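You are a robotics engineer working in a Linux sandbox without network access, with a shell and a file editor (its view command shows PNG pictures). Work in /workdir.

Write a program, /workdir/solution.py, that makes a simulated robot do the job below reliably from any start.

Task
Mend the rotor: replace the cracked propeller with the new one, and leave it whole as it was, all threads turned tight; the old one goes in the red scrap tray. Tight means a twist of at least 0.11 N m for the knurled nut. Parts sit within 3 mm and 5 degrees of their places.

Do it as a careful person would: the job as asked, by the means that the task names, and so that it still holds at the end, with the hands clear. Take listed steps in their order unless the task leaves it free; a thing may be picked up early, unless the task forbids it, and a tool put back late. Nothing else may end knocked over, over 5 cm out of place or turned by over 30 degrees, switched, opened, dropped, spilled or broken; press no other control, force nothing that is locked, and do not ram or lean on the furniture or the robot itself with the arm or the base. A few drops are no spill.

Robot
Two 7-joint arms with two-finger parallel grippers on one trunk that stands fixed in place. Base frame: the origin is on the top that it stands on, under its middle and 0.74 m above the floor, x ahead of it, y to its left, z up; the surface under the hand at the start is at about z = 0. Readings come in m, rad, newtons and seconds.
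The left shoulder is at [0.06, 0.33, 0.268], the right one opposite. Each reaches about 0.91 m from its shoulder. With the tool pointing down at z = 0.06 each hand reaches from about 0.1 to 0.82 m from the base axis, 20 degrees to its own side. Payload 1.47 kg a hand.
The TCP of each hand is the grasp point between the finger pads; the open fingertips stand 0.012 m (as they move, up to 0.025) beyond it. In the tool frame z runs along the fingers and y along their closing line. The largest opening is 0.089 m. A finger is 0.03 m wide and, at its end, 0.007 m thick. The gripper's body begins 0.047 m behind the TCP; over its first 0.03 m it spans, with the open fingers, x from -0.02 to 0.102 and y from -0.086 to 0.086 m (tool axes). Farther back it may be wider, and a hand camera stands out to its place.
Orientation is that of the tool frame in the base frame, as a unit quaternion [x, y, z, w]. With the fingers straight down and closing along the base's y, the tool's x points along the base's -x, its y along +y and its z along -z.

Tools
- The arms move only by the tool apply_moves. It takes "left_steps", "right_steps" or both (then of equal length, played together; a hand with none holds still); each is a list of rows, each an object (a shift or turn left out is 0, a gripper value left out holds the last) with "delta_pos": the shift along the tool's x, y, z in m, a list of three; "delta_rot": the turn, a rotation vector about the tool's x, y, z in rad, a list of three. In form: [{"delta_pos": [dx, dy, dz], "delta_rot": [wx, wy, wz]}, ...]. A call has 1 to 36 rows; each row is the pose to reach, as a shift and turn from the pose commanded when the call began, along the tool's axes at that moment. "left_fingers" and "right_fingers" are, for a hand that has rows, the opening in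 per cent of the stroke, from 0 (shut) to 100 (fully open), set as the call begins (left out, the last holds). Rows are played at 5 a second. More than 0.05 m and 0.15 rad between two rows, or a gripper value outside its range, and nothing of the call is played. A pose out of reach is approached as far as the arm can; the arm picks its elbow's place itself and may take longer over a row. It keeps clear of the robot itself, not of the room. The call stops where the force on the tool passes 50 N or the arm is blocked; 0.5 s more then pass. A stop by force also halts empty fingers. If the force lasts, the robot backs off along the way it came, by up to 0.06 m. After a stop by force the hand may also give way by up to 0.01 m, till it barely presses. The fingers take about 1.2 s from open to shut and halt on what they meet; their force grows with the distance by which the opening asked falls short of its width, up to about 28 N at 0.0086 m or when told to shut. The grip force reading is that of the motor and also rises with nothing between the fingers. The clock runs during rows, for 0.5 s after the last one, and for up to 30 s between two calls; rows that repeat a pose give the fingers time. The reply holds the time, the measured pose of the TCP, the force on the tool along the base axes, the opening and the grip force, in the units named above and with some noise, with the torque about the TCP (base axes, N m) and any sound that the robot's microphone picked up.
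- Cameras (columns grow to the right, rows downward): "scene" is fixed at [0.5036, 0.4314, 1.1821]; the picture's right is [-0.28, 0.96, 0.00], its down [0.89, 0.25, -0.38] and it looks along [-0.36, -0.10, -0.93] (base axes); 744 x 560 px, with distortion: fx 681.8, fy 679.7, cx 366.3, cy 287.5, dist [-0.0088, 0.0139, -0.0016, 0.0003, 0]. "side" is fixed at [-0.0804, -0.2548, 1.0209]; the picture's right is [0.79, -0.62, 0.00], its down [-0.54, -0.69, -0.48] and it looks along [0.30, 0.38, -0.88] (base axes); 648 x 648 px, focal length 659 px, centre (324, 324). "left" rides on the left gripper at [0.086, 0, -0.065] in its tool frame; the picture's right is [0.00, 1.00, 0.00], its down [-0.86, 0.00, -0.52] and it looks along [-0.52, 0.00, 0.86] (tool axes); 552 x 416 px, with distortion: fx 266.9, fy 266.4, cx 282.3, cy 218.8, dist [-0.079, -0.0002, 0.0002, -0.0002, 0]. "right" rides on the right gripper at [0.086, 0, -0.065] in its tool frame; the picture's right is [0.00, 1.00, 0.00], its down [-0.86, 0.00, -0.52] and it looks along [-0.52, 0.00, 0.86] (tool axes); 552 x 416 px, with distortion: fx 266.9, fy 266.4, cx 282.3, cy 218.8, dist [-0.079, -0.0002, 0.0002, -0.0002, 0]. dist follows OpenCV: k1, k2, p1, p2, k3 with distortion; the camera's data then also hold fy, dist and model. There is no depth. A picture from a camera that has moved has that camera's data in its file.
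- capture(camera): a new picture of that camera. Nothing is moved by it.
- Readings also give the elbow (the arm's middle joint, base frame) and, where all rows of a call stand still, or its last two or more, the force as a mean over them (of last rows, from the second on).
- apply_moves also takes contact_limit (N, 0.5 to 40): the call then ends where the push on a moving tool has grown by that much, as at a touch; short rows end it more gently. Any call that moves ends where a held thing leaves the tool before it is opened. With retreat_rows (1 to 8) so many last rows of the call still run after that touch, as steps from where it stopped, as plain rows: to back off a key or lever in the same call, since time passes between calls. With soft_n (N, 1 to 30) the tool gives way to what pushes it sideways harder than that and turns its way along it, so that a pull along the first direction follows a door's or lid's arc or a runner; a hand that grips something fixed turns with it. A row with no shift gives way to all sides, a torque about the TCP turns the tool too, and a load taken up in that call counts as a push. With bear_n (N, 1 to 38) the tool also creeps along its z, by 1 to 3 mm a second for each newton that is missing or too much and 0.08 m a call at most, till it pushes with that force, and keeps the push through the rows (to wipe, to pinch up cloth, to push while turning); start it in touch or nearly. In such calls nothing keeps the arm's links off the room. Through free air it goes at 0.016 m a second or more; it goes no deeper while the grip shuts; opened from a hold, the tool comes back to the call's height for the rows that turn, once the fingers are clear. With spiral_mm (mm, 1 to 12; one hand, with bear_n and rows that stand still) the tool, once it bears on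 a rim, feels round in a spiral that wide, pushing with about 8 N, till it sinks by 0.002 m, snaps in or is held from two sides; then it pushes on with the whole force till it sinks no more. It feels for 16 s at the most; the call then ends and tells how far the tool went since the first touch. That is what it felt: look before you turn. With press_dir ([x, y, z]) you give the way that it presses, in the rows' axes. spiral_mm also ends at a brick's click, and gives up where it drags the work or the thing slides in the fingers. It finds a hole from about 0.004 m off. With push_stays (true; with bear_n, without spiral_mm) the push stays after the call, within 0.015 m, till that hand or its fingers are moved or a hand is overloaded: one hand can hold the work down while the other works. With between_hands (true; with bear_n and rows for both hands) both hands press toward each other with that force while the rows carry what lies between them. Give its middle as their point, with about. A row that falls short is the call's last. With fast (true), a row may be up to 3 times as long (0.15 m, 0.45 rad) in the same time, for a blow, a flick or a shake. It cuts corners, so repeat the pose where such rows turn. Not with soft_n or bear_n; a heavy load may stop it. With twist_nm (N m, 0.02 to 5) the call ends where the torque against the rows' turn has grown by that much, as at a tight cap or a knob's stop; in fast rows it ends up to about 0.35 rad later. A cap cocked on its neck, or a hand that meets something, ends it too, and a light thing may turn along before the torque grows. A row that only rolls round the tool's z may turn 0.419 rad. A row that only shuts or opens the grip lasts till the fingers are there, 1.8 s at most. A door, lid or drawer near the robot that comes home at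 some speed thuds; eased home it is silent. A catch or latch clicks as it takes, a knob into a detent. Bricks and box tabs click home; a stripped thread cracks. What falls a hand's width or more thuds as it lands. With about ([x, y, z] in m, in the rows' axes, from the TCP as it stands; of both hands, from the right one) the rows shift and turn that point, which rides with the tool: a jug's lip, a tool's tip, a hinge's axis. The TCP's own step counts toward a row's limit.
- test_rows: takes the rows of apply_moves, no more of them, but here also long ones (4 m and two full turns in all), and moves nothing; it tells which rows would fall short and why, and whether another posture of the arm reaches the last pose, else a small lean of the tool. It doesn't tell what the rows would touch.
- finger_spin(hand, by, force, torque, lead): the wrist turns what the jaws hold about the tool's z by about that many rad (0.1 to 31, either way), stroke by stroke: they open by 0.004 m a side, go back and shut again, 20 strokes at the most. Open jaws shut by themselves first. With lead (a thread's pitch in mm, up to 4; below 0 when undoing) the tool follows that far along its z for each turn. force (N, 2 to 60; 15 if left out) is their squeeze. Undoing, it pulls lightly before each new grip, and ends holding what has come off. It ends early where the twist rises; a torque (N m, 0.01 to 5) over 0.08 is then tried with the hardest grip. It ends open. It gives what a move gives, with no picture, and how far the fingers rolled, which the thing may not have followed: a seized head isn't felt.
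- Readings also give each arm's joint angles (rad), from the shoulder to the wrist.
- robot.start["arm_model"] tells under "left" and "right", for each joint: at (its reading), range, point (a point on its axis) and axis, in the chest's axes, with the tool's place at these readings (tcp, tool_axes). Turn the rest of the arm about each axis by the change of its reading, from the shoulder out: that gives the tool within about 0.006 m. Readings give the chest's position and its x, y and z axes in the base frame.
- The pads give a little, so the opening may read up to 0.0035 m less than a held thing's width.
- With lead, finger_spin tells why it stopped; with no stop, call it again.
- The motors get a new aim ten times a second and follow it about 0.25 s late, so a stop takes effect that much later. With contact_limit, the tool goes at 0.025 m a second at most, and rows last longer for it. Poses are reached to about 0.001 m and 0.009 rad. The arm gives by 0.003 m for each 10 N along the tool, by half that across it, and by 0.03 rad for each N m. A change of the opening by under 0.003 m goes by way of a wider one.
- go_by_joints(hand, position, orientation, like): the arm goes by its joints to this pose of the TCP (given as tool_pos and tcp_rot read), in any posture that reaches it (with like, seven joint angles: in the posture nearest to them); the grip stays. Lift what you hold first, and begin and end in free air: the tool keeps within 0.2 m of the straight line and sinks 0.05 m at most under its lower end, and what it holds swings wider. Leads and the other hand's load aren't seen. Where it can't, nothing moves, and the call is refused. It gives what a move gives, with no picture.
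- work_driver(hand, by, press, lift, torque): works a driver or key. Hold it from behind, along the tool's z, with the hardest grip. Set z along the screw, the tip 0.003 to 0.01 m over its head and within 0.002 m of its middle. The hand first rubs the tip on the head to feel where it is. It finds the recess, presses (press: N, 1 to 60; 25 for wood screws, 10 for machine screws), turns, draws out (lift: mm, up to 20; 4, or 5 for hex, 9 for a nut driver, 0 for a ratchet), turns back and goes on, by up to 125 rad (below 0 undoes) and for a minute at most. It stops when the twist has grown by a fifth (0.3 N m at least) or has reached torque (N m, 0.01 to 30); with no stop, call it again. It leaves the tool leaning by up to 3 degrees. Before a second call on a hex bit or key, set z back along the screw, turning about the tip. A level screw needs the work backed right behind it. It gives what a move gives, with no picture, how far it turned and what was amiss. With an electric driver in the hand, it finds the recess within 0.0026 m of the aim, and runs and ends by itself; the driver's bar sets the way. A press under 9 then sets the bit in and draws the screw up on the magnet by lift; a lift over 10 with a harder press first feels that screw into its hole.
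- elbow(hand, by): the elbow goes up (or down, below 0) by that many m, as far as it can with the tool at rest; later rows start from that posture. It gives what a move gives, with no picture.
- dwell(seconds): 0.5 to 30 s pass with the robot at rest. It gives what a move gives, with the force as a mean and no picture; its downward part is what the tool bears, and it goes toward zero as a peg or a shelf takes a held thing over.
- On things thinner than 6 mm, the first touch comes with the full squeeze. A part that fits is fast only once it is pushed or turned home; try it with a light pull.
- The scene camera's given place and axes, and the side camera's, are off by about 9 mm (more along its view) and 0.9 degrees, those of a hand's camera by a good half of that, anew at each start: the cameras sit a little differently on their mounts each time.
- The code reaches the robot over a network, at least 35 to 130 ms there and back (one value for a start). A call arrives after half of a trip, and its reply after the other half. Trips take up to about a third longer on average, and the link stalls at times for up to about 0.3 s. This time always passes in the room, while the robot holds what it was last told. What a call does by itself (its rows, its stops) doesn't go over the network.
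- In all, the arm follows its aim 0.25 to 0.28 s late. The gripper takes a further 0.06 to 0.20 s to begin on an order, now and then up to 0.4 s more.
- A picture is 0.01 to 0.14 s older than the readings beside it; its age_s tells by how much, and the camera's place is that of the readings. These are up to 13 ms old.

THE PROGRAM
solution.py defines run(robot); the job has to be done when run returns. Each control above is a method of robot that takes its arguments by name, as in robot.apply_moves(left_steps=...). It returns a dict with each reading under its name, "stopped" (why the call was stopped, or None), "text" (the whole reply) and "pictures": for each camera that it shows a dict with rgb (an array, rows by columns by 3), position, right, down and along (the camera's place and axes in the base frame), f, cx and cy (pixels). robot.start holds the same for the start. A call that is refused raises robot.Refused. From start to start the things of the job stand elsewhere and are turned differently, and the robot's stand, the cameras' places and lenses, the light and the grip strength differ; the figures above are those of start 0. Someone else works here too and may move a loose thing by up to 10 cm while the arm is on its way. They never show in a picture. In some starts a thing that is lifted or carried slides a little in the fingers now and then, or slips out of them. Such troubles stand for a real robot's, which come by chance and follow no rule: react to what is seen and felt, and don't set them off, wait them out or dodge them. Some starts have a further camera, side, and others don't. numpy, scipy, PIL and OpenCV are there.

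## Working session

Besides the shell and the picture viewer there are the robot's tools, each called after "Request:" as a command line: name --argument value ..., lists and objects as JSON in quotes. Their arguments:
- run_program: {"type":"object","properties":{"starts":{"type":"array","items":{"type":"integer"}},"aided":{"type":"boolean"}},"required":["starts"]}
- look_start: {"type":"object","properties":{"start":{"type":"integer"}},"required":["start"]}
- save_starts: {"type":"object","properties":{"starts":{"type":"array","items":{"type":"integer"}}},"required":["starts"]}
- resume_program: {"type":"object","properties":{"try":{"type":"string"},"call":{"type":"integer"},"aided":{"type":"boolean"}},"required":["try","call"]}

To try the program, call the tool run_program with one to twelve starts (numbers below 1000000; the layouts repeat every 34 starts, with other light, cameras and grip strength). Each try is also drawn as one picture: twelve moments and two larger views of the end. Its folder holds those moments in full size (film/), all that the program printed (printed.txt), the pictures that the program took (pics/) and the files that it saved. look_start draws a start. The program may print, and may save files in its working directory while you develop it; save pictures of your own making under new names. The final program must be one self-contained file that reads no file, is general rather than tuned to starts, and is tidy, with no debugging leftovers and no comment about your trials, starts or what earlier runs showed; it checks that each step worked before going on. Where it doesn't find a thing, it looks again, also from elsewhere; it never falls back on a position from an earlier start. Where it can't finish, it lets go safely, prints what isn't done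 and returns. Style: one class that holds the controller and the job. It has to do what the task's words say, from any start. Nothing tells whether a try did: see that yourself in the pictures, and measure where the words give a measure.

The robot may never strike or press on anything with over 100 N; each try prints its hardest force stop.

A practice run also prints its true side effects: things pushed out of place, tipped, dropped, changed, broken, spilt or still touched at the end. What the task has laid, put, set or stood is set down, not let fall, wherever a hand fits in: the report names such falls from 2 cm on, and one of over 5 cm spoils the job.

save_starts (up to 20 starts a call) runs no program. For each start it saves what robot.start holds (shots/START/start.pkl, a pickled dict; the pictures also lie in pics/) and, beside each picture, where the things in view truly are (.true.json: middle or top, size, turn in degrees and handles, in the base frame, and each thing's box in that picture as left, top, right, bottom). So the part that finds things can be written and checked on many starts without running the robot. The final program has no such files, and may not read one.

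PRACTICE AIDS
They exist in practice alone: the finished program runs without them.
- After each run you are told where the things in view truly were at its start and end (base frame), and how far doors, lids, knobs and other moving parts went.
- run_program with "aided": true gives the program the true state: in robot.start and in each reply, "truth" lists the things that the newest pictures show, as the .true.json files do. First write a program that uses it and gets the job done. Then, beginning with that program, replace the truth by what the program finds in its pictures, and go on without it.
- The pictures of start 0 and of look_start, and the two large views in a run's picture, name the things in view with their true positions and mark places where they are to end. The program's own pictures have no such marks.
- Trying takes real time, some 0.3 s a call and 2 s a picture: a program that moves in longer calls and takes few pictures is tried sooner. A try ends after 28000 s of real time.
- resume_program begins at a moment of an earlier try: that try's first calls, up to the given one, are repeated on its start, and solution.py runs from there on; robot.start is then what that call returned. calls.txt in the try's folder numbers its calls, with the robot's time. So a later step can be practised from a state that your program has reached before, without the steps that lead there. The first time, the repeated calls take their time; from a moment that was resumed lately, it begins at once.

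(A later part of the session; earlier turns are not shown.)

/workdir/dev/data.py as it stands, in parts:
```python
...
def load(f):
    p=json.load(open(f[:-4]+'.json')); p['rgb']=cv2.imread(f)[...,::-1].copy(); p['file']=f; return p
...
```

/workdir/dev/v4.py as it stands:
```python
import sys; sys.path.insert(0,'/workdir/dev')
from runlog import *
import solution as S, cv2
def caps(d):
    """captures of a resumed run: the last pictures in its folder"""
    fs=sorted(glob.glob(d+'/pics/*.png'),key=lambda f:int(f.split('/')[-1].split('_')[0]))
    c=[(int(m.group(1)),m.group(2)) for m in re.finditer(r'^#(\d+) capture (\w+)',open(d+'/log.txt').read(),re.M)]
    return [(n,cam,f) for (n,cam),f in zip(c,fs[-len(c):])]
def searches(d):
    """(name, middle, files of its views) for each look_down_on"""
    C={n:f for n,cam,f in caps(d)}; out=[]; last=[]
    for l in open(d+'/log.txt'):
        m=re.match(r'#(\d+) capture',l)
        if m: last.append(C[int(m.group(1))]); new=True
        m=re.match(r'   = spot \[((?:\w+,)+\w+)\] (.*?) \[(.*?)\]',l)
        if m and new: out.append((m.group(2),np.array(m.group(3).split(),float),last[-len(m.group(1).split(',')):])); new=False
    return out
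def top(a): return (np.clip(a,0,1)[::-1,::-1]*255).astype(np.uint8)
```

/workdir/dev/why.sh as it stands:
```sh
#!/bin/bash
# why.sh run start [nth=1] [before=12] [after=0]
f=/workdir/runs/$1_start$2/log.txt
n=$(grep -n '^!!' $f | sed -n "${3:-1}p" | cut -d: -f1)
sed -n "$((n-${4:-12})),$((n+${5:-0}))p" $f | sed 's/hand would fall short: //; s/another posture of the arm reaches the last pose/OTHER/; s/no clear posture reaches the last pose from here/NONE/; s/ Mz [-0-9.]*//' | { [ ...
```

```bash
cd /workdir; W=220 dev/why.sh 058 116 6 22 40 | grep -v capture | cut -c1-200; tail -30 runs/058_start116/printed.txt | cut -c1-300; ls runs/058_start116
```

```text
#305 t=506 R n=8  [0.2715, 0.012, 0.1696] psi 125.2 F [-0.1, 0.1, 0.4] op 0.0397
   T knurled nut [0.272, 0.012, 0.01] -42.0 0;
   = measure right first nut [0.2713 0.0125 2.1828] -> [0.2732 0.0114 2.1828]
#307 t=511 R n=5 {'cl': 5} [0.2737, 0.0104, 0.0727] psi 125.2 F [0.1, -0.2, 1.3] op 0.0397
   = measure right first nut [0.2732 0.0114 2.1828] -> [0.2732 0.0116 2.1828]
#309 t=513 R n=3  [0.2744, 0.0112, 0.073] psi 125.2 F [-0.3, -0.1, -0.2] op 0.0397
#310 t=515 R n=2 {'cl': 5} [0.2746, 0.0107, 0.0362] psi 125.2 F [0.1, -0.6, -0.2] op 0.0397
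#311 t=516 R n=3 {'cl': 4} [0.2742, 0.0109, 0.034] psi 125.2 F [-0.6, 0.0, -0.1] op 0.0397
>> grasp first nut 0.0000
#312 t=518 R n=5 {'f': 0.0} [0.2744, 0.0112, 0.0331] psi 125.2 F [-0.8, 0.1, -0.4] op 0.0211
   T knurled nut [0.273, 0.013, 0.01] -41.0 1;
   = measure right first nut [0.2734 0.0115 2.1836] 0.0008 0.0050 -> [0.2737 0.0123 2.1836]
   = sight_load -> [ 0.0018 -0.0002]
#314 t=520 R n=5  [0.2737, 0.0108, 0.17] psi 125.2 F [-0.3, 0.2, -0.5] op 0.0211
>> park
   = free_places first nut {'right'} -> [[0.34   0.14   5.2279],[0.28   0.02   5.7515],[0.36   0.18   5.2279],[0.38   0.14   2.3481],[ 0.28   -0.02   -0.0081]]
>> set_down [[ 0.34    0.14    0.033  -1.0553],[ 0.34    0.14    0.033  -1.5789],[ 0.28    0.02    0.033  -0.5317],[ 0.28    0.02    0.033  -1.0553],[ 0.36    0.18    0.033  -1.0553],[ 0.36    0.18   
!! INJECT first nut
#318 t=526 R n=6 {'injected': 1} [0.2682, 0.0347, 0.1706] psi 94.2 F [0.5, 0.2, 1.2] op 0.0 ['the held thing left the tool; c=m']
!! set_down: RuntimeError the first nut slipped out of the fingers
>> recover
>> retrieve first nut
>> grope first nut
#319 t=528 R n=5 {'f': 100.0} [0.269, 0.0347, 0.1706] psi 94.2 F [0.9, 0.6, -0.7] op 0.0784
#321 t=530 R n=7  [0.2676, 0.0338, 0.3207] psi 60.0 F [0.2, 0.2, 0.2] op 0.0885
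#323 t=535 R n=19  [0.2682, 0.0346, 0.3194] psi -74.2 F [-0.2, 0.3, -0.5] op 0.0885
   T knurled nut [0.268, 0.03, 0.01] -52.0 0;
#326 t=539 R n=14  [0.2684, 0.0345, 0.32] psi 14.2 F [-0.8, 0.0, 0.4] op 0.0885
#329 t=542 R n=14  [0.2687, 0.0343, 0.3195] psi 106.0 F [0.3, 0.2, 0.2] op 0.0885
#332 t=546 R n=14  [0.2685, 0.0348, 0.3199] psi -165.1 F [0.2, -0.2, 0.4] op 0.0885
   = spot [right,right,right,right] first nut [0.2682 0.0347 1.6443] 0.2500 0.0000 -> [0.7430,[ 0.2682  0.0287 -0.0081]]
#334 t=548 R n=5 {'f': 100.0} [0.2685, 0.0348, 0.3199] psi -165.1 F [-0.3, -0.2, 0.2] op 0.0885
#336 t=550 R n=6  [0.2688, 0.0346, 0.3189] psi 149.9 F [-0.2, 0.5, 0.9] op 0.0885
#337 t=552 R n=6  [0.268, 0.0343, 0.3195] psi 105.1 F [0.4, 0.5, -0.1] op 0.0885
#338 t=554 R n=8  [0.2683, 0.0352, 0.3194] psi 60.0 F [0.7, 0.2, -0.1] op 0.0885
#340 t=559 R n=19  [0.2687, 0.0342, 0.3203] psi -74.5 F [-0.3, 0.8, 0.0] op 0.0885
#343 t=563 R n=14  [0.2686, 0.0347, 0.3193] psi 14.6 F [0.5, 0.1, -1.4] op 0.0885
#346 t=566 R n=14  [0.2685, 0.0348, 0.3201] psi 106.0 F [0.3, 0.1, 0.5] op 0.0885
#349 t=570 R n=14  [0.2692, 0.0338, 0.3191] psi -164.9 F [0.9, -0.2, -0.2] op 0.0885
   = spot [right,right,right,right] first nut [0.2682 0.0347] 0.2500 0.0000 -> [0.7135,[ 0.2682  0.0287 -0.0081]]
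   = search first nut -> [[ 0.2682  0.0287 -0.0081],0.0000]
#351 t=573 R n=5 {'f': 44.94} [0.2692, 0.0339, 0.3191] psi -164.9 F [0.2, -0.5, -0.1] op 0.04
#353 t=575 R n=1  [0.2686, 0.0315, 0.3196] psi -164.9 F [-0.5, 0.2, 0.0] op 0.04
#354 t=576 R n=6  [0.2688, 0.031, 0.2696] psi 149.9 F [0.3, 0.2, 0.7] op 0.04
#355 t=578 R n=6  [0.2683, 0.0312, 0.2192] psi 104.4 F [-0.5, 0.8, 0.1] op 0.04
#356 t=580 R n=6  [0.2687, 0.0312, 0.169] psi 59.3 F [0.3, -0.4, -1.0] op 0.04
#357 t=581 R n=3  [0.2683, 0.0282, 0.1692] psi 59.3 F [0.7, -0.6, 0.6] op 0.04
#358 t=588 R n=5 {'cl': 5} [0.2686, 0.0291, 0.033] psi 59.3 F [-0.1, 0.3, -0.2] op 0.04
#359 t=589 R n=3 {'cl': 4} [0.2686, 0.0289, 0.028] psi 59.3 F [0.1, 0.5, 0.3] op 0.04
>> grasp first nut -0.0120
#360 t=591 R n=5 {'f': 0.0} [0.2686, 0.029, 0.0292] psi 59.3 F [0.2, 0.2, 0.1] op 0.0215
Trying again: the spinner slipped out of the fingers.
Trying again: the first nut slipped out of the fingers.
Trying again: the first nut slipped out of the fingers.
Trying again: the first nut slipped out of the fingers.
Trying again: the first nut slipped out of the fingers.
Trying again: the first nut is not in sight.
Trying again: the first nut is not in sight.
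Trying again: the first nut is not in sight.
Trying again: the first nut is not in sight.
Stopped: the first nut is not in sight. Not done: screw on the first nut; screw on the second nut; tighten the first nut; tighten the second nut; fit the spinner.
calls 1378 sim 2205 real 2166 cpu 110
calls.txt
film
film.png
log.txt
pics
printed.txt
solution.py
state01_23.pkl
state02_48.pkl
state03_48.pkl
state04_96.pkl
state05_116.pkl
state06_411.pkl
state07_476.pkl
state08_498.pkl
state09_519.pkl
state10_584.pkl
state11_617.pkl
state12_644.pkl
```

```bash
cd /workdir; sed -n 186,325p runs/058_start119/log.txt | grep -v 'elbow\|test_rows' | sed 's/ *q [-0-9. ]* E [-0-9. ]*$//; s/ F \[.*\] Mz [-0-9.]*//' | cut -c1-170 | grep -v ' R n=[0-9]*  \[' | head -90
```

```text
!! INJECT first nut
#156 t=266 R n=9 {'injected': 1} [0.2773, 0.1849, 0.17] psi 53.5 op 0.0 ['the held thing left the tool; c=m']
!! set_down: RuntimeError the first nut slipped out of the fingers
>> recover
>> retrieve first nut
>> grope first nut
#157 t=268 R n=5 {'f': 100.0} [0.2774, 0.1849, 0.1699] psi 53.5 op 0.0887
#162 capture right
   T knurled nut [0.253, 0.193, 0.019] 96.0 90;
#165 capture right
#168 capture right
#171 capture right
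>> wipe_base
>> use right
>> wipe [0.2342 0.2906] [0.0355 0.0352] 0.0060
#172 t=288 R n=5 {'f': 0.0} [0.2781, 0.1835, 0.3203] psi -67.6 op 0.0
#179 t=304 R n=5 {'cl': 5} [0.2329, 0.289, 0.0438] psi 134.7 op 0.0
#180 t=305 R n=3 {'cl': 4} [0.2334, 0.2899, 0.0394] psi 134.7 op 0.0
#181 t=309 R n=13 {'cl': 5} [0.2702, 0.326, 0.0409] psi 134.7 op 0.0
>> wipe [0.155 0.291] [-0.0352  0.0355] 0.0060
#183 t=312 R n=5 {'f': 0.0} [0.2705, 0.3225, 0.1717] psi 134.7 op 0.0
!! wipe: RuntimeError the right arm cannot get to where it is needed
>> wipe [0.1545 0.2118] [-0.0355 -0.0352] 0.0060
#200 t=316 R n=5 {'f': 0.0} [0.2705, 0.3225, 0.1718] psi 134.7 op 0.0
#206 t=331 R n=5 {'cl': 5} [0.1554, 0.212, 0.0458] psi -45.2 op 0.0 ['row 5: touch']
#207 t=334 R n=13 {'bear_n': 4} [0.1211, 0.1774, 0.0278] psi -45.3 op 0.0
>> wipe [0.2337 0.2114] [ 0.0352 -0.0355] 0.0060
#209 t=337 R n=5 {'f': 0.0} [0.121, 0.1771, 0.1719] psi -45.3 op 0.0
#215 t=349 R n=5 {'cl': 5} [0.2338, 0.2131, 0.0428] psi 44.5 op 0.0
#216 t=350 R n=3 {'cl': 4} [0.2338, 0.2129, 0.0375] psi 44.5 op 0.0
#217 t=351 R n=2 {'cl': 4} [0.2339, 0.2122, 0.0391] psi 44.5 op 0.0
#218 t=354 R n=13 {'cl': 5} [0.2686, 0.1768, 0.0387] psi 44.5 op 0.0
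#220 t=359 R n=5 {'f': 100.0} [0.2696, 0.1768, 0.1701] psi 44.5 op 0.089
#227 capture right
   T knurled nut [0.417, 0.041, 0.011] -37.0 90;
#230 capture right
#233 capture right
#236 capture right
#237 t=380 R n=5 {'f': 100.0} [0.2775, 0.1855, 0.3199] psi -158.1 op 0.089
#244 capture right
#247 capture right
#250 capture right
#253 capture right
#254 t=404 R n=5 {'f': 100.0} [0.4769, 0.1286, 0.3189] psi -86.8 op 0.089
#263 capture right
#266 capture right
#269 capture right
#272 capture right
#273 t=431 R n=5 {'f': 100.0} [0.2305, 0.2664, 0.3194] psi -151.4 op 0.089
#286 t=434 R n=5 {'f': 100.0} [0.2305, 0.2664, 0.3194] psi -151.4 op 0.089
#293 capture right
#296 capture right
#299 capture right
#302 capture right
!! search: RuntimeError the first nut is not in sight
>> recover
>> retrieve first nut
>> grope first nut
#303 t=458 R n=5 {'f': 100.0} [0.3125, -0.0197, 0.3201] psi -174.4 op 0.089
```

```bash
cd /workdir; sed -n 795,850p runs/058_start116/log.txt | grep -v 'elbow\|test_rows' | sed 's/ *q [-0-9. ]* E [-0-9. ]*$//; s/ Mz [-0-9.]*//' | cut -c1-190
cat > dev/m2.py <<'E'
from v4 import *
d,lo,hi=sys.argv[1],int(sys.argv[2]),int(sys.argv[3])
fs=[f for n,c,f in caps('/workdir/runs/'+d) if lo<=n<=hi][:8]
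ims=[cv2.resize(cv2.imread(f),(552,416)) for f in fs]
while len(ims)%2: ims.append(ims[0]*0)
k=(len(ims)+1)//2 if len(ims)<=6 else 4
while len(ims)%k: ims.append(ims[0]*0)
cv2.imwrite('/workdir/pics/m2.png',np.vstack([np.hstack(ims[i:i+k]) for i in range(0,len(ims),k)]))
E
python3 dev/m2.py 058_start119 227 236
```

```text
#652 t=1126 R n=5 {'cl': 5} [0.3419, 0.1399, 0.0728] psi -60.6 F [0.2, 0.4, -0.6] op 0.0399
#653 capture right
   = measure right first nut [ 0.3414  0.1398 -1.0553] -> [ 0.3411  0.1399 -1.0553]
#654 t=1127 R n=3  [0.3411, 0.1406, 0.0727] psi -60.6 F [-0.1, -0.6, -0.3] op 0.0399
#655 t=1129 R n=2 {'cl': 5} [0.341, 0.1394, 0.036] psi -60.6 F [-0.1, -0.4, -0.1] op 0.0399
#656 t=1130 R n=3 {'cl': 4} [0.3401, 0.1406, 0.033] psi -60.6 F [0.4, 0.1, 0.1] op 0.0399
>> grasp first nut 0.0000
#657 t=1133 R n=5 {'f': 0.0} [0.3396, 0.1396, 0.033] psi -60.6 F [-0.3, -0.9, -0.3] op 0.0217
#658 capture right
   T knurled nut [0.34, 0.139, 0.01] -169.0 0;
   = measure right first nut [ 0.3411  0.14   -1.056 ] 0.0005 0.0050 -> [ 0.3409  0.1389 -1.056 ]
   = sight_load -> [0.0001 0.0003]
#659 t=1134 R n=5  [0.3394, 0.1382, 0.1696] psi -60.7 F [-0.7, -0.3, 0.3] op 0.0217
#661 t=1137 R n=4  [0.2926, 0.1836, 0.1712] psi -30.7 F [-0.4, -0.8, 0.0] op 0.0217
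!! INJECT first nut
#664 t=1142 R n=6 {'injected': 1} [0.2443, 0.2277, 0.1705] psi -0.6 F [-0.4, 0.2, 0.4] op 0.0002 ['the held thing left the tool; c=m']
!! reach_nut: RuntimeError the first nut slipped out of the fingers
>> recover
>> retrieve first nut
>> grope first nut
>> use right
#665 t=1144 R n=5 {'f': 34.04} [0.2451, 0.2284, 0.1705] psi -0.6 F [0.2, -1.2, -0.8] op 0.0301
#667 t=1146 R n=4  [0.2422, 0.2238, 0.1703] psi 29.9 F [-0.7, 0.4, -0.1] op 0.0301
#668 t=1147 R n=1  [0.2427, 0.2237, 0.1701] psi 29.7 F [-0.2, 0.3, -0.3] op 0.0301
#669 t=1149 R n=6  [0.24, 0.2201, 0.1696] psi 59.5 F [-0.3, 0.8, 0.0] op 0.0301
#670 t=1152 R n=3 {'cl': 5} [0.2396, 0.22, 0.1056] psi 59.3 F [0.6, -0.3, 0.3] op 0.0301
#671 t=1153 R n=3 {'cl': 4} [0.2396, 0.2203, 0.1032] psi 59.3 F [-0.3, -0.4, 0.5] op 0.0301
>> grasp first nut 0.0625
#672 t=1156 R n=5 {'f': 0.0} [0.2401, 0.22, 0.1033] psi 59.3 F [2.0, -1.9, 0.9] op 0.0221
#673 t=1159 R n=21 {'cl': 25} [0.2394, 0.2215, 0.1254] psi 59.3 F [0.2, -0.3, 0.5] op 0.0 ['row 17: the held thing left the tool; c=m']
!! grope: RuntimeError the first nut slipped out of the fingers
>> recover
>> retrieve first nut
>> grope first nut
#675 t=1160 R n=2  [0.239, 0.2221, 0.1716] psi 59.3 F [-0.1, -0.6, 0.8] op 0.0
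#676 t=1163 R n=5 {'f': 100.0} [0.239, 0.222, 0.1716] psi 59.3 F [0.6, 0.3, -0.3] op 0.0886
#678 t=1166 R n=6  [0.2375, 0.2216, 0.3202] psi 72.0 F [0.1, 0.3, -0.2] op 0.0886
#680 t=1170 R n=19  [0.2386, 0.221, 0.3198] psi -62.4 F [0.2, 0.2, -0.7] op 0.0886
#681 capture right
   T knurled nut [0.245, 0.228, 0.077] -105.0 0;
#683 t=1174 R n=14  [0.239, 0.2204, 0.3206] psi 26.6 F [0.3, 0.1, -0.1] op 0.0886
#684 capture right
#686 t=1178 R n=14  [0.2389, 0.221, 0.3199] psi 118.3 F [0.3, 0.1, -0.5] op 0.0886
#687 capture right
#689 t=1181 R n=14  [0.2389, 0.2211, 0.3196] psi -153.1 F [-0.1, 0.5, 0.6] op 0.0886
#690 capture right
>> wipe_base
>> use right
>> wipe [0.2855 0.2892] [0.0356 0.0351] 0.0060
#691 t=1184 R n=5 {'f': 0.0} [0.2389, 0.2211, 0.3196] psi -153.1 F [-0.3, -0.4, 0.3] op 0.0002
#693 t=1186 R n=2  [0.2621, 0.255, 0.3211] psi -153.1 F [-0.6, 0.7, -0.2] op 0.0002
#694 t=1188 R n=5  [0.2632, 0.2539, 0.2455] psi 170.7 F [0.5, 0.7, 0.4] op 0.0002
#695 t=1190 R n=5  [0.2626, 0.2552, 0.1698] psi 134.7 F [1.2, 0.3, 0.5] op 0.0002
#696 t=1191 R n=4  [0.2847, 0.2889, 0.17] psi 134.8 F [-0.3, -0.3, 0.5] op 0.0002
#697 t=1197 R n=5 {'cl': 5} [0.2856, 0.2892, 0.0416] psi 134.8 F [1.5, -0.2, 0.4] op 0.0002
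#698 t=1198 R n=3 {'cl': 4} [0.2847, 0.29, 0.0396] psi 134.8 F [0.5, 0.7, -0.9] op 0.0002
```

View /workdir/pics/m2.png

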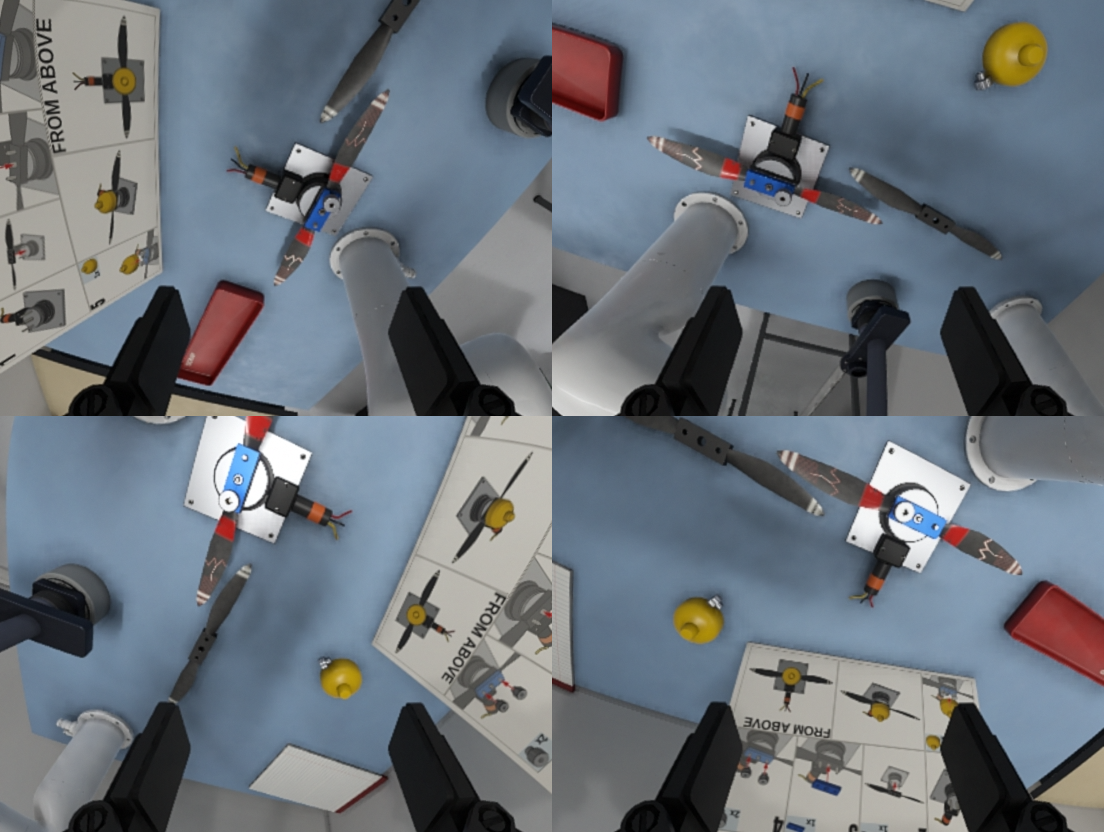

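```bash
cd /workdir; grep -n 'spinner\|^!!' runs/058_start117/log.txt | sed -n 1,45p | cut -c1-200; grep -n 'spinner' runs/058_start112/log.txt | sed -n 14,40p | cut -c1-200; grep -n capture runs/058_start117/log.txt | tail -22 | tr '\n' ' '
```

```text
7:   T new propeller [0.262, -0.096, 0.007] -173.0 0; clamp plate [0.195, 0.3, 0.059] -90.0 0; spinner [0.195, 0.3, 0.091] -90.0 0; cracked propeller [0.195, 0.3, 0.049] -90.0 0; red scrap tray [0.252
69:>> take_off spinner
70:>> lift_off spinner
77:>> grasp spinner 0.0640
82:   = free_places spinner {'right'} -> [[0.3    0.16   0.7997],[0.3    0.12   5.5121],[0.32   0.2    2.3705],[0.5    0.     5.5121],[0.34   0.16   2.3705]]
84:!! INJECT spinner
86:!! set_down: RuntimeError the spinner slipped out of the fingers
88:>> retrieve spinner
89:>> grope spinner
96:   T knurled nut [0.195, 0.322, 0.073] -90.0 0; knurled nut [0.195, 0.278, 0.073] -90.0 0; spinner [0.317, 0.076, 0.025] 114.0 133;
103:   = spot [right,right,right,right] spinner [0.299 0.162] 0.2500 0.0000 -> [0.9345,[0.324 0.062 0.   ]]
104:   = spot [right,right,right,right] spinner [0.299 0.162] 0.2500 0.0150 -> [0.9184,[0.319 0.067 0.   ]]
105:   = spot [right,right,right,right] spinner [0.299 0.162] 0.2500 0.0300 -> [0.8800,[0.319 0.072 0.   ]]
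106:   = spot [right,right,right,right] spinner [0.299 0.162] 0.2500 0.0450 -> [0.7937,[0.319 0.072 0.   ]]
107:   = spot [right,right,right,right] spinner [0.299 0.162] 0.2500 0.0600 -> [0.6916,[0.319 0.077 0.   ]]
108:   = spot [right,right,right,right] spinner [0.299 0.162] 0.2500 0.0750 -> [0.5895,[0.314 0.082 0.   ]]
109:   = search spinner -> [[0.324 0.062 0.   ],0.0000]
118:>> grasp spinner -0.0120
121:!! grasp: RuntimeError the spinner is not between the fingers
123:>> retrieve spinner
124:>> grope spinner
131:   T spinner [0.363, 0.058, 0.025] 169.0 133;
138:   = spot [right,right,right,right] spinner [0.299 0.162] 0.2500 0.0000 -> [0.9076,[0.369 0.047 0.   ]]
139:   = spot [right,right,right,right] spinner [0.299 0.162] 0.2500 0.0150 -> [0.8688,[0.369 0.052 0.   ]]
140:   = spot [right,right,right,right] spinner [0.299 0.162] 0.2500 0.0300 -> [0.8306,[0.364 0.057 0.   ]]
141:   = spot [right,right,right,right] spinner [0.299 0.162] 0.2500 0.0450 -> [0.7461,[0.364 0.057 0.   ]]
142:   = spot [right,right,right,right] spinner [0.299 0.162] 0.2500 0.0600 -> [0.6606,[0.359 0.062 0.   ]]
143:   = spot [right,right,right,right] spinner [0.299 0.162] 0.2500 0.0750 -> [0.5588,[0.354 0.067 0.   ]]
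144:   = search spinner -> [[0.369 0.047 0.   ],0.0000]
151:>> grasp spinner -0.0120
154:!! grasp: RuntimeError the spinner is not between the fingers
156:>> retrieve spinner
157:>> grope spinner
167:   T spinner [0.341, 0.066, 0.025] -156.0 133;
174:   = spot [right,right,right,right] spinner [0.299 0.162] 0.2500 0.0000 -> [0.9242,[0.334 0.057 0.   ]]
175:   = spot [right,right,right,right] spinner [0.299 0.162] 0.2500 0.0150 -> [0.9070,[0.334 0.062 0.   ]]
176:   = spot [right,right,right,right] spinner [0.299 0.162] 0.2500 0.0300 -> [0.8745,[0.334 0.062 0.   ]]
177:   = spot [right,right,right,right] spinner [0.299 0.162] 0.2500 0.0450 -> [0.8016,[0.334 0.067 0.   ]]
178:   = spot [right,right,right,right] spinner [0.299 0.162] 0.2500 0.0600 -> [0.6998,[0.329 0.072 0.   ]]
179:   = spot [right,right,right,right] spinner [0.299 0.162] 0.2500 0.0750 -> [0.5997,[0.329 0.072 0.   ]]
180:   = search spinner -> [[0.334 0.057 0.   ],0.0000]
188:>> grasp spinner -0.0120
192:   = free_places spinner {'right'} -> [[0.32   0.18   2.6323],[0.3    0.14   5.5121],[0.32   0.22   0.7997],[0.28   0.18   0.0143],[0.5    0.     5.5121]]
208:>> take_off spinner
217:   T spinner [0.329, 0.182, 0.024] 70.0 132;
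107:   = spot [right,right,right,right] spinner [0.256  0.1056] 0.2500 0.0450 -> [0.8629,[ 0.251  -0.0044  0.    ]]
108:   = spot [right,right,right,right] spinner [0.256  0.1056] 0.2500 0.0600 -> [0.7715,[0.251  0.0006 0.    ]]
109:   = spot [right,right,right,right] spinner [0.256  0.1056] 0.2500 0.0750 -> [0.6691,[0.251  0.0056 0.    ]]
110:   = search spinner -> [[ 0.251  -0.0094  0.    ],0.0150]
117:>> grasp spinner -0.0120
120:!! grope: RuntimeError the spinner slipped out of the fingers
122:>> retrieve spinner
123:>> grope spinner
131:   T spinner [0.262, 0.028, 0.025] 77.0 133;
138:   = spot [right,right,right,right] spinner [ 0.251  -0.0091] 0.2500 0.0000 -> [0.9504,[0.256  0.0409 0.    ]]
139:   = spot [right,right,right,right] spinner [ 0.251  -0.0091] 0.2500 0.0150 -> [0.9400,[0.261  0.0409 0.    ]]
140:   = spot [right,right,right,right] spinner [ 0.251  -0.0091] 0.2500 0.0300 -> [0.9015,[0.261  0.0359 0.    ]]
141:   = spot [right,right,right,right] spinner [ 0.251  -0.0091] 0.2500 0.0450 -> [0.8284,[0.256  0.0359 0.    ]]
142:   = spot [right,right,right,right] spinner [ 0.251  -0.0091] 0.2500 0.0600 -> [0.7382,[0.256  0.0359 0.    ]]
143:   = spot [right,right,right,right] spinner [ 0.251  -0.0091] 0.2500 0.0750 -> [0.6348,[0.256  0.0359 0.    ]]
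144:   = search spinner -> [[0.256  0.0409 0.    ],0.0000]
154:>> grasp spinner -0.0120
158:   = free_places spinner {'right'} -> [[ 0.38   -0.04    0.0084],[ 0.34   -0.06    0.0084],[ 0.42   -0.06    0.0084],[ 0.38   -0.08    0.0084],[ 0.38   -0.12    0.2702]]
169:>> take_off spinner
178:   T spinner [0.369, -0.033, 0.024] -9.0 132;
1442:#1212 capture right 1444:#1215 capture right 1478:#1236 capture right 1486:#1242 capture right 1489:#1244 capture right 1501:#1253 capture right 1504:#1256 capture right 1506:#1259 capture right 1508:#1262 capture right 1544:#1285 capture right 1550:#1289 capture right 1553:#1291 capture right 1565:#1300 capture right 1568:#1303 capture right 1570:#1306 capture right 1572:#1309 capture right 1599:#1326 capture right 1602:#1329 capture right 1604:#1332 capture right 1606:#1335 capture right 1647:#1363 capture right 1651:#1365 capture right 
```

```bash
cd /workdir; cat > dev/m3.py <<'E'
from v4 import *
d=sys.argv[1]; ns=list(map(int,sys.argv[2:]))
C={n:f for n,c,f in caps('/workdir/runs/'+d)}
ims=[cv2.resize(cv2.imread(C[n]),(552,416)) for n in ns]
k=3 if len(ims)>4 else 2
while len(ims)%k: ims.append(ims[0]*0)
cv2.imwrite('/workdir/pics/m2.png',np.vstack([np.hstack(ims[i:i+k]) for i in range(0,len(ims),k)]))
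E
python3 dev/m3.py 058_start117 1242 1244 1289 1291 1363 1365; cat start0/pics/000_scene.true.json 2>/dev/null | head -50; ls shots | head -3
```

```text
0
1
10
```

View /workdir/pics/m2.png

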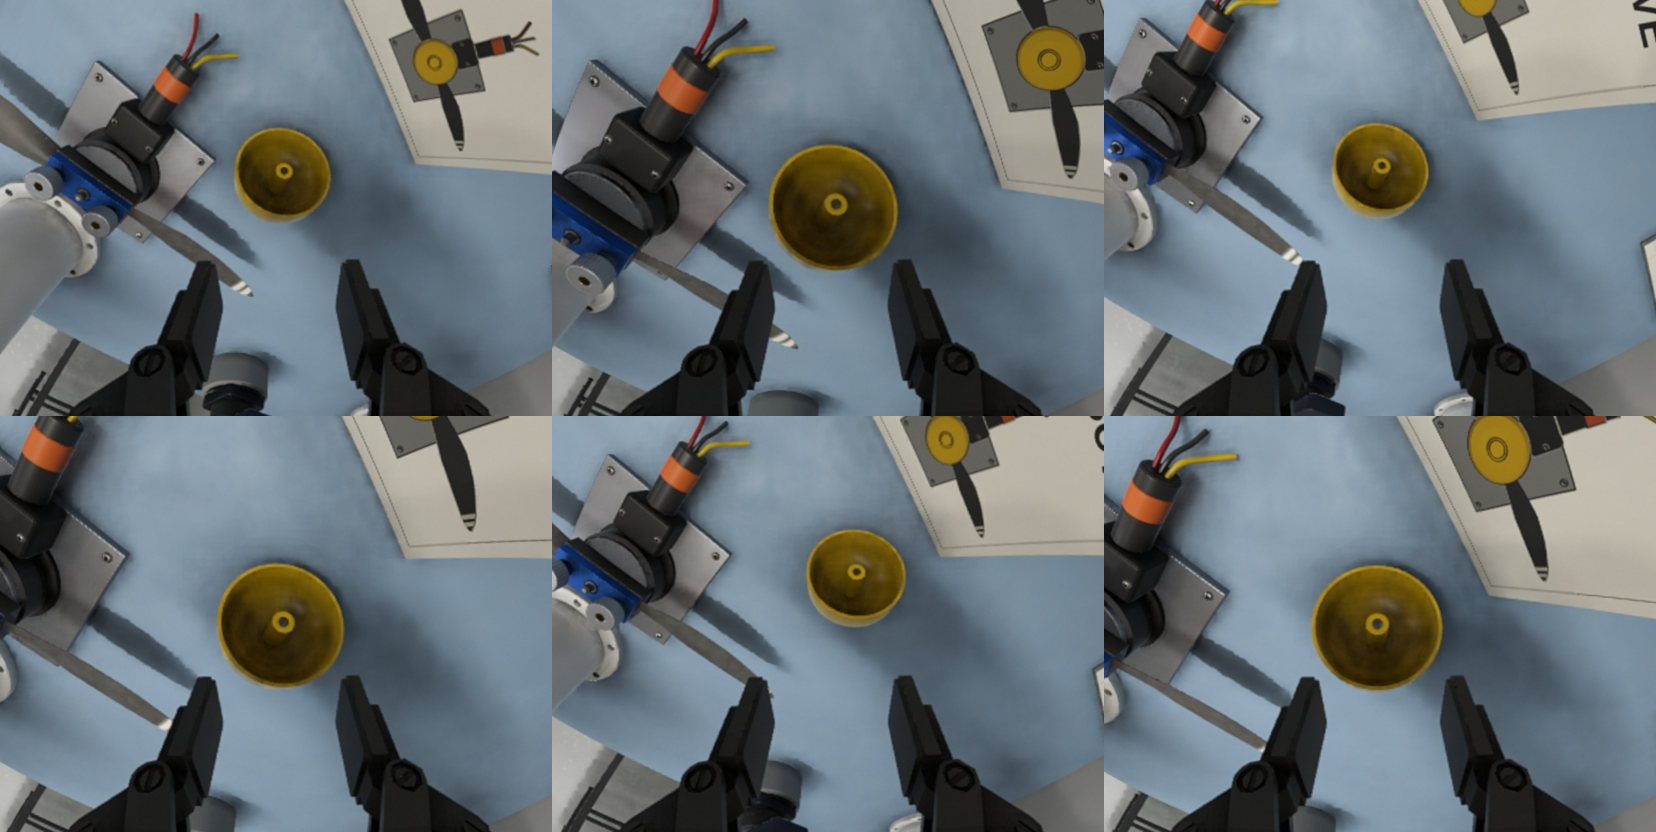

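```bash
cd /workdir; for n in 'spinner' 'new propeller' 'clamp plate' 'knurled nut'; do echo "== $n"; grep -oH "$n \[[^]]*\] [-0-9.]* [0-9]*;" runs/*/log.txt | awk '{t=$NF; sub(";","",t); if (t+0>12) {split($0,a,":"); print a[1], int(t/10)*10}}' | sort | uniq -c | awk '{c[$3]++; r[$3]=r[$3]" "substr($2,6,14)} END {for (k in c) print k, c[k], substr(r[k],1,150)}' | sort -n; done; python3 - <<'E'
import json,glob
for t in json.load(open(glob.glob('/workdir/shots/0/pics/*scene.true.json')[0])): print(t)
E
```

```text
== spinner
50 1  043_start8/log
130 2  058_start112/l 058_start117/l
== new propeller
== clamp plate
10 1  058_start112/l
90 2  050_start8/log 058_start112/l
160 1  058_start118/l
170 2  043_start8/log 058_start118/l
180 5  049_start8/log 051_start8/log 055_start103/l 058_start118/l 058_start121/l
== knurled nut
70 1  051_start8/log
90 10  043_start8/log 045_start8/log 046_start8/log 048_start8/log 051_start8/log 057_start105/l 058_start114/l 058_start116/l 058_start117/l 058_start119/l
180 8  041_start8/log 046_start8/log 056_start105/l 057_start105/l 058_start114/l 058_start115/l 058_start117/l 058_start122/l
time_s
things
```

```bash
cd /workdir; cat > dev/br.sh <<'E'
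#!/bin/bash
# br.sh run start from to : brief log between two line numbers
sed -n "$3,$4p" /workdir/runs/$1_start$2/log.txt | grep -v 'elbow\|test_rows\|^>> use\|capture\|^>> recover\|^>> retrieve' | sed 's/ *q [-0-9. ]* E [-0-9. ]*$//; s/ Mz [-0-9.]*//; s/\[right,right,right,right\]/4R/; s/\[left,left,left,left\]/4L/; s/ t=[0-9]*//' | grep -v '^#[0-9]* [RL] n=[0-9]*  \[.*op [0-9.]* *$' | grep -v "'f': 100.0" | cut -c1-${W:-170}
E
chmod +x dev/br.sh; dev/br.sh 058 118 272 540 | grep -v '0.0[3467][05]0 ->' | head -90
```

```text
!! INJECT plate
#231 R n=5 {'injected': 1} [0.2693, 0.2154, 0.1669] psi -0.3 F [0.4, 0.7, -0.2] op 0.0001 ['the held thing left the tool; c=m']
!! set_down: RuntimeError the plate slipped out of the fingers
>> grope plate
   T clamp plate [0.282, 0.229, 0.01] -97.0 169; cracked propeller [0.245, 0.3, 0.049] -91.0 0;
   = spot 4R plate [0.2693 0.2154] 0.2500 0.0000 -> [0.8089,[0.2848 0.228  1.3281]]
   = spot 4R plate [0.2693 0.2154] 0.2500 0.0150 -> [0.8197,[0.281  0.2277 1.5938]]
   = search plate -> [[0.2848 0.228  1.3281],0.0000]
#249 R n=5 {'f': 89.89} [0.267, 0.215, 0.324] psi -156.5 F [-0.5, -0.4, -0.4] op 0.08
#254 R n=5 {'cl': 5} [0.2834, 0.2285, 0.0435] psi 166.3 F [0.7, -0.1, 1.0] op 0.08 ['row 5: touch']
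>> grasp plate -0.0120
#255 R n=5 {'f': 0.0} [0.2833, 0.228, 0.043] psi 166.3 F [0.5, 0.5, 0.0] op 0.0001
#256 R n=5 {'f': 89.89} [0.2834, 0.2276, 0.0427] psi 166.3 F [-0.3, -1.6, -0.3] op 0.0795
!! grasp: RuntimeError the plate is not between the fingers
>> grope plate
   T clamp plate [0.282, 0.226, 0.01] -95.0 170;
   = spot 4R plate [0.2693 0.2154] 0.2500 0.0000 -> [0.8378,[0.2838 0.2242 1.3281]]
   = spot 4R plate [0.2693 0.2154] 0.2500 0.0150 -> [0.8441,[0.2811 0.2237 1.5938]]
   = search plate -> [[0.2838 0.2242 1.3281],0.0000]
>> wipe [0.2878 0.2242] [0.04 0.  ] 0.0000
#276 R n=5 {'f': 0.0} [0.2681, 0.2149, 0.3195] psi -155.9 F [0.0, -1.3, 0.7] op 0.0
#282 R n=5 {'cl': 5} [0.2871, 0.225, 0.0402] psi 90.2 F [-0.5, -0.6, 3.6] op 0.0
#283 R n=3 {'cl': 4} [0.2878, 0.2251, 0.0404] psi 90.0 F [0.3, -0.4, 1.2] op 0.0 ['row 3: touch']
#284 R n=10 {'cl': 5} [0.3284, 0.2239, 0.0388] psi 90.0 F [-0.4, 0.1, -0.8] op 0.0
#286 R n=5 {'f': 89.89} [0.3254, 0.2248, 0.1734] psi 90.2 F [-1.1, -0.8, 0.5] op 0.0797
#290 R n=5 {'cl': 5} [0.3195, 0.2152, 0.0381] psi 76.1 F [0.0, 0.3, 1.7] op 0.0797 ['row 5: touch']
>> grasp plate -0.0120
#291 R n=5 {'f': 0.0} [0.3209, 0.2169, 0.0471] psi 76.0 F [1.4, 1.4, 13.8] op 0.0002
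#292 R n=5 {'f': 89.89} [0.3213, 0.2167, 0.047] psi 75.9 F [0.7, -0.3, 0.3] op 0.0803
!! grasp: RuntimeError the plate is not between the fingers
>> grope plate
   T clamp plate [0.303, 0.234, 0.011] -122.0 168; spinner [0.333, 0.161, 0.028] -153.0 0;
   = spot 4R plate [0.2693 0.2154] 0.2500 0.0000 -> [0.9047,[0.3058 0.2317 1.0625]]
   = spot 4R plate [0.2693 0.2154] 0.2500 0.0150 -> [0.8859,[0.3023 0.2336 1.0625]]
   = search plate -> [[0.3058 0.2317 1.0625],0.0000]
>> wipe [0.3098 0.2317] [0.04 0.  ] 0.0000
#311 R n=5 {'f': 0.0} [0.2687, 0.2149, 0.3223] psi -156.3 F [-0.2, -0.2, 0.1] op 0.0
#317 R n=5 {'cl': 5} [0.3108, 0.2327, 0.0403] psi 89.9 F [-0.6, -0.8, 4.0] op 0.0
#318 R n=3 {'cl': 4} [0.3102, 0.2312, 0.0402] psi 89.9 F [-0.2, -0.9, 0.5] op 0.0 ['row 3: touch']
#319 R n=10 {'cl': 5} [0.3494, 0.2307, 0.0407] psi 89.8 F [-0.6, 0.0, -0.9] op 0.0
#321 R n=5 {'f': 89.89} [0.3499, 0.2315, 0.1758] psi 89.8 F [-0.2, -0.2, -0.1] op 0.0797
#326 R n=5 {'cl': 5} [0.3507, 0.2411, 0.0266] psi 60.9 F [-0.2, -0.4, -1.0] op 0.0797
#327 R n=3 {'cl': 4} [0.3513, 0.2412, 0.0232] psi 60.9 F [-1.0, 0.5, 2.2] op 0.0803
#328 R n=4 {'cl': 4} [0.3514, 0.2407, 0.0235] psi 60.8 F [-0.4, -0.1, 1.2] op 0.0803 ['row 4: touch']
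>> grasp plate -0.0120
#329 R n=5 {'f': 0.0} [0.3509, 0.24, 0.0245] psi 60.8 F [-0.7, -0.4, 4.0] op 0.0001
#330 R n=5 {'f': 89.89} [0.3508, 0.24, 0.0246] psi 60.9 F [0.2, -0.3, -0.1] op 0.0804
!! grasp: RuntimeError the plate is not between the fingers
>> grope plate
   T clamp plate [0.314, 0.206, 0.004] -166.0 180;
   = spot 4R plate [0.2693 0.2154] 0.2500 0.0000 -> [0.9252,[0.3131 0.2066 0.2656]]
   = spot 4R plate [0.2693 0.2154] 0.2500 0.0150 -> [0.9018,[0.3131 0.2066 0.2656]]
   = search plate -> [[0.3131 0.2066 0.2656],0.0000]
>> wipe [0.316  0.2094] [0.0283 0.0283] 0.0000
#349 R n=5 {'f': 0.0} [0.2692, 0.2157, 0.3196] psi -156.2 F [-0.2, -0.2, 0.1] op 0.0
#355 R n=5 {'cl': 5} [0.3158, 0.2091, 0.0342] psi 134.8 F [-0.2, -0.4, 0.6] op 0.0
#356 R n=3 {'cl': 4} [0.3157, 0.209, 0.0324] psi 134.8 F [-0.7, -1.0, 0.4] op 0.0
#357 R n=10 {'cl': 5} [0.3431, 0.2378, 0.0329] psi 134.8 F [-0.2, -0.3, -0.1] op 0.0
#359 R n=5 {'f': 89.89} [0.3425, 0.2375, 0.1716] psi 134.8 F [-0.2, 0.0, -0.3] op 0.0795
#364 R n=5 {'cl': 5} [0.3445, 0.2268, 0.0235] psi 105.4 F [-0.3, -0.9, 3.6] op 0.0799
#365 R n=3 {'cl': 4} [0.3448, 0.227, 0.0234] psi 105.4 F [0.0, -0.3, 1.7] op 0.0796 ['row 3: touch']
>> grasp plate -0.0120
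#366 R n=5 {'f': 0.0} [0.3455, 0.2297, 0.0324] psi 105.1 F [-1.3, 0.1, 10.3] op 0.0
#367 R n=5 {'f': 89.89} [0.3456, 0.2293, 0.0321] psi 105.1 F [0.3, 0.1, 0.8] op 0.0795
!! grasp: RuntimeError the plate is not between the fingers
>> grope plate
   T clamp plate [0.321, 0.214, 0.004] -166.0 180; spinner [0.334, 0.159, 0.028] -153.0 0;
   = spot 4R plate [0.2693 0.2154] 0.2500 0.0000 -> [0.9399,[0.3198 0.2126 0.2656]]
   = spot 4R plate [0.2693 0.2154] 0.2500 0.0150 -> [0.9279,[0.3198 0.2126 0.2656]]
   = search plate -> [[0.3198 0.2126 0.2656],0.0000]
>> wipe [0.3226 0.2154] [0.0283 0.0283] 0.0000
#386 R n=5 {'f': 0.0} [0.2696, 0.2166, 0.3222] psi -156.3 F [0.2, 0.3, 0.0] op 0.0
#392 R n=5 {'cl': 5} [0.3231, 0.213, 0.0393] psi 135.0 F [0.3, -0.2, 0.6] op 0.0
#393 R n=3 {'cl': 4} [0.3224, 0.2138, 0.0351] psi 135.0 F [0.2, -0.4, 1.1] op 0.0
#394 R n=2 {'cl': 4} [0.3226, 0.2148, 0.0322] psi 135.0 F [0.3, 0.0, 1.6] op 0.0
#395 R n=10 {'cl': 5} [0.3516, 0.2442, 0.0324] psi 135.0 F [-0.4, -0.3, 2.7] op 0.0
#397 R n=5 {'f': 89.89} [0.3515, 0.2431, 0.1695] psi 135.1 F [0.5, -0.5, -0.1] op 0.0803
#402 R n=5 {'cl': 5} [0.3508, 0.2339, 0.0236] psi 105.2 F [-0.1, 1.0, 2.0] op 0.0803
#403 R n=3 {'cl': 4} [0.3503, 0.2332, 0.0234] psi 105.2 F [0.2, 0.4, 1.6] op 0.0803 ['row 3: touch']
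>> grasp plate -0.0120
#404 R n=5 {'f': 0.0} [0.353, 0.236, 0.0322] psi 105.1 F [-0.2, -0.1, 12.8] op 0.0002
#405 R n=5 {'f': 89.89} [0.3531, 0.236, 0.0319] psi 105.0 F [-0.2, -0.1, 0.6] op 0.0801
!! grasp: RuntimeError the plate is not between the fingers
>> grope plate
   T clamp plate [0.328, 0.223, 0.004] -165.0 180;
   = spot 4R plate [0.2693 0.2154] 0.2500 0.0000 -> [0.9107,[0.3293 0.2234 0.2656]]
   = spot 4R plate [0.2693 0.2154] 0.2500 0.0150 -> [0.9076,[0.3254 0.2224 0.2656]]
   = search plate -> [[0.3293 0.2234 0.2656],0.0000]
#423 R n=5 {'f': 89.89} [0.269, 0.2147, 0.3204] psi -156.5 F [0.0, 0.3, 0.6] op 0.0801
#429 R n=5 {'cl': 5} [0.3321, 0.2142, 0.023] psi 105.1 F [-0.1, -0.9, 2.2] op 0.0805
```

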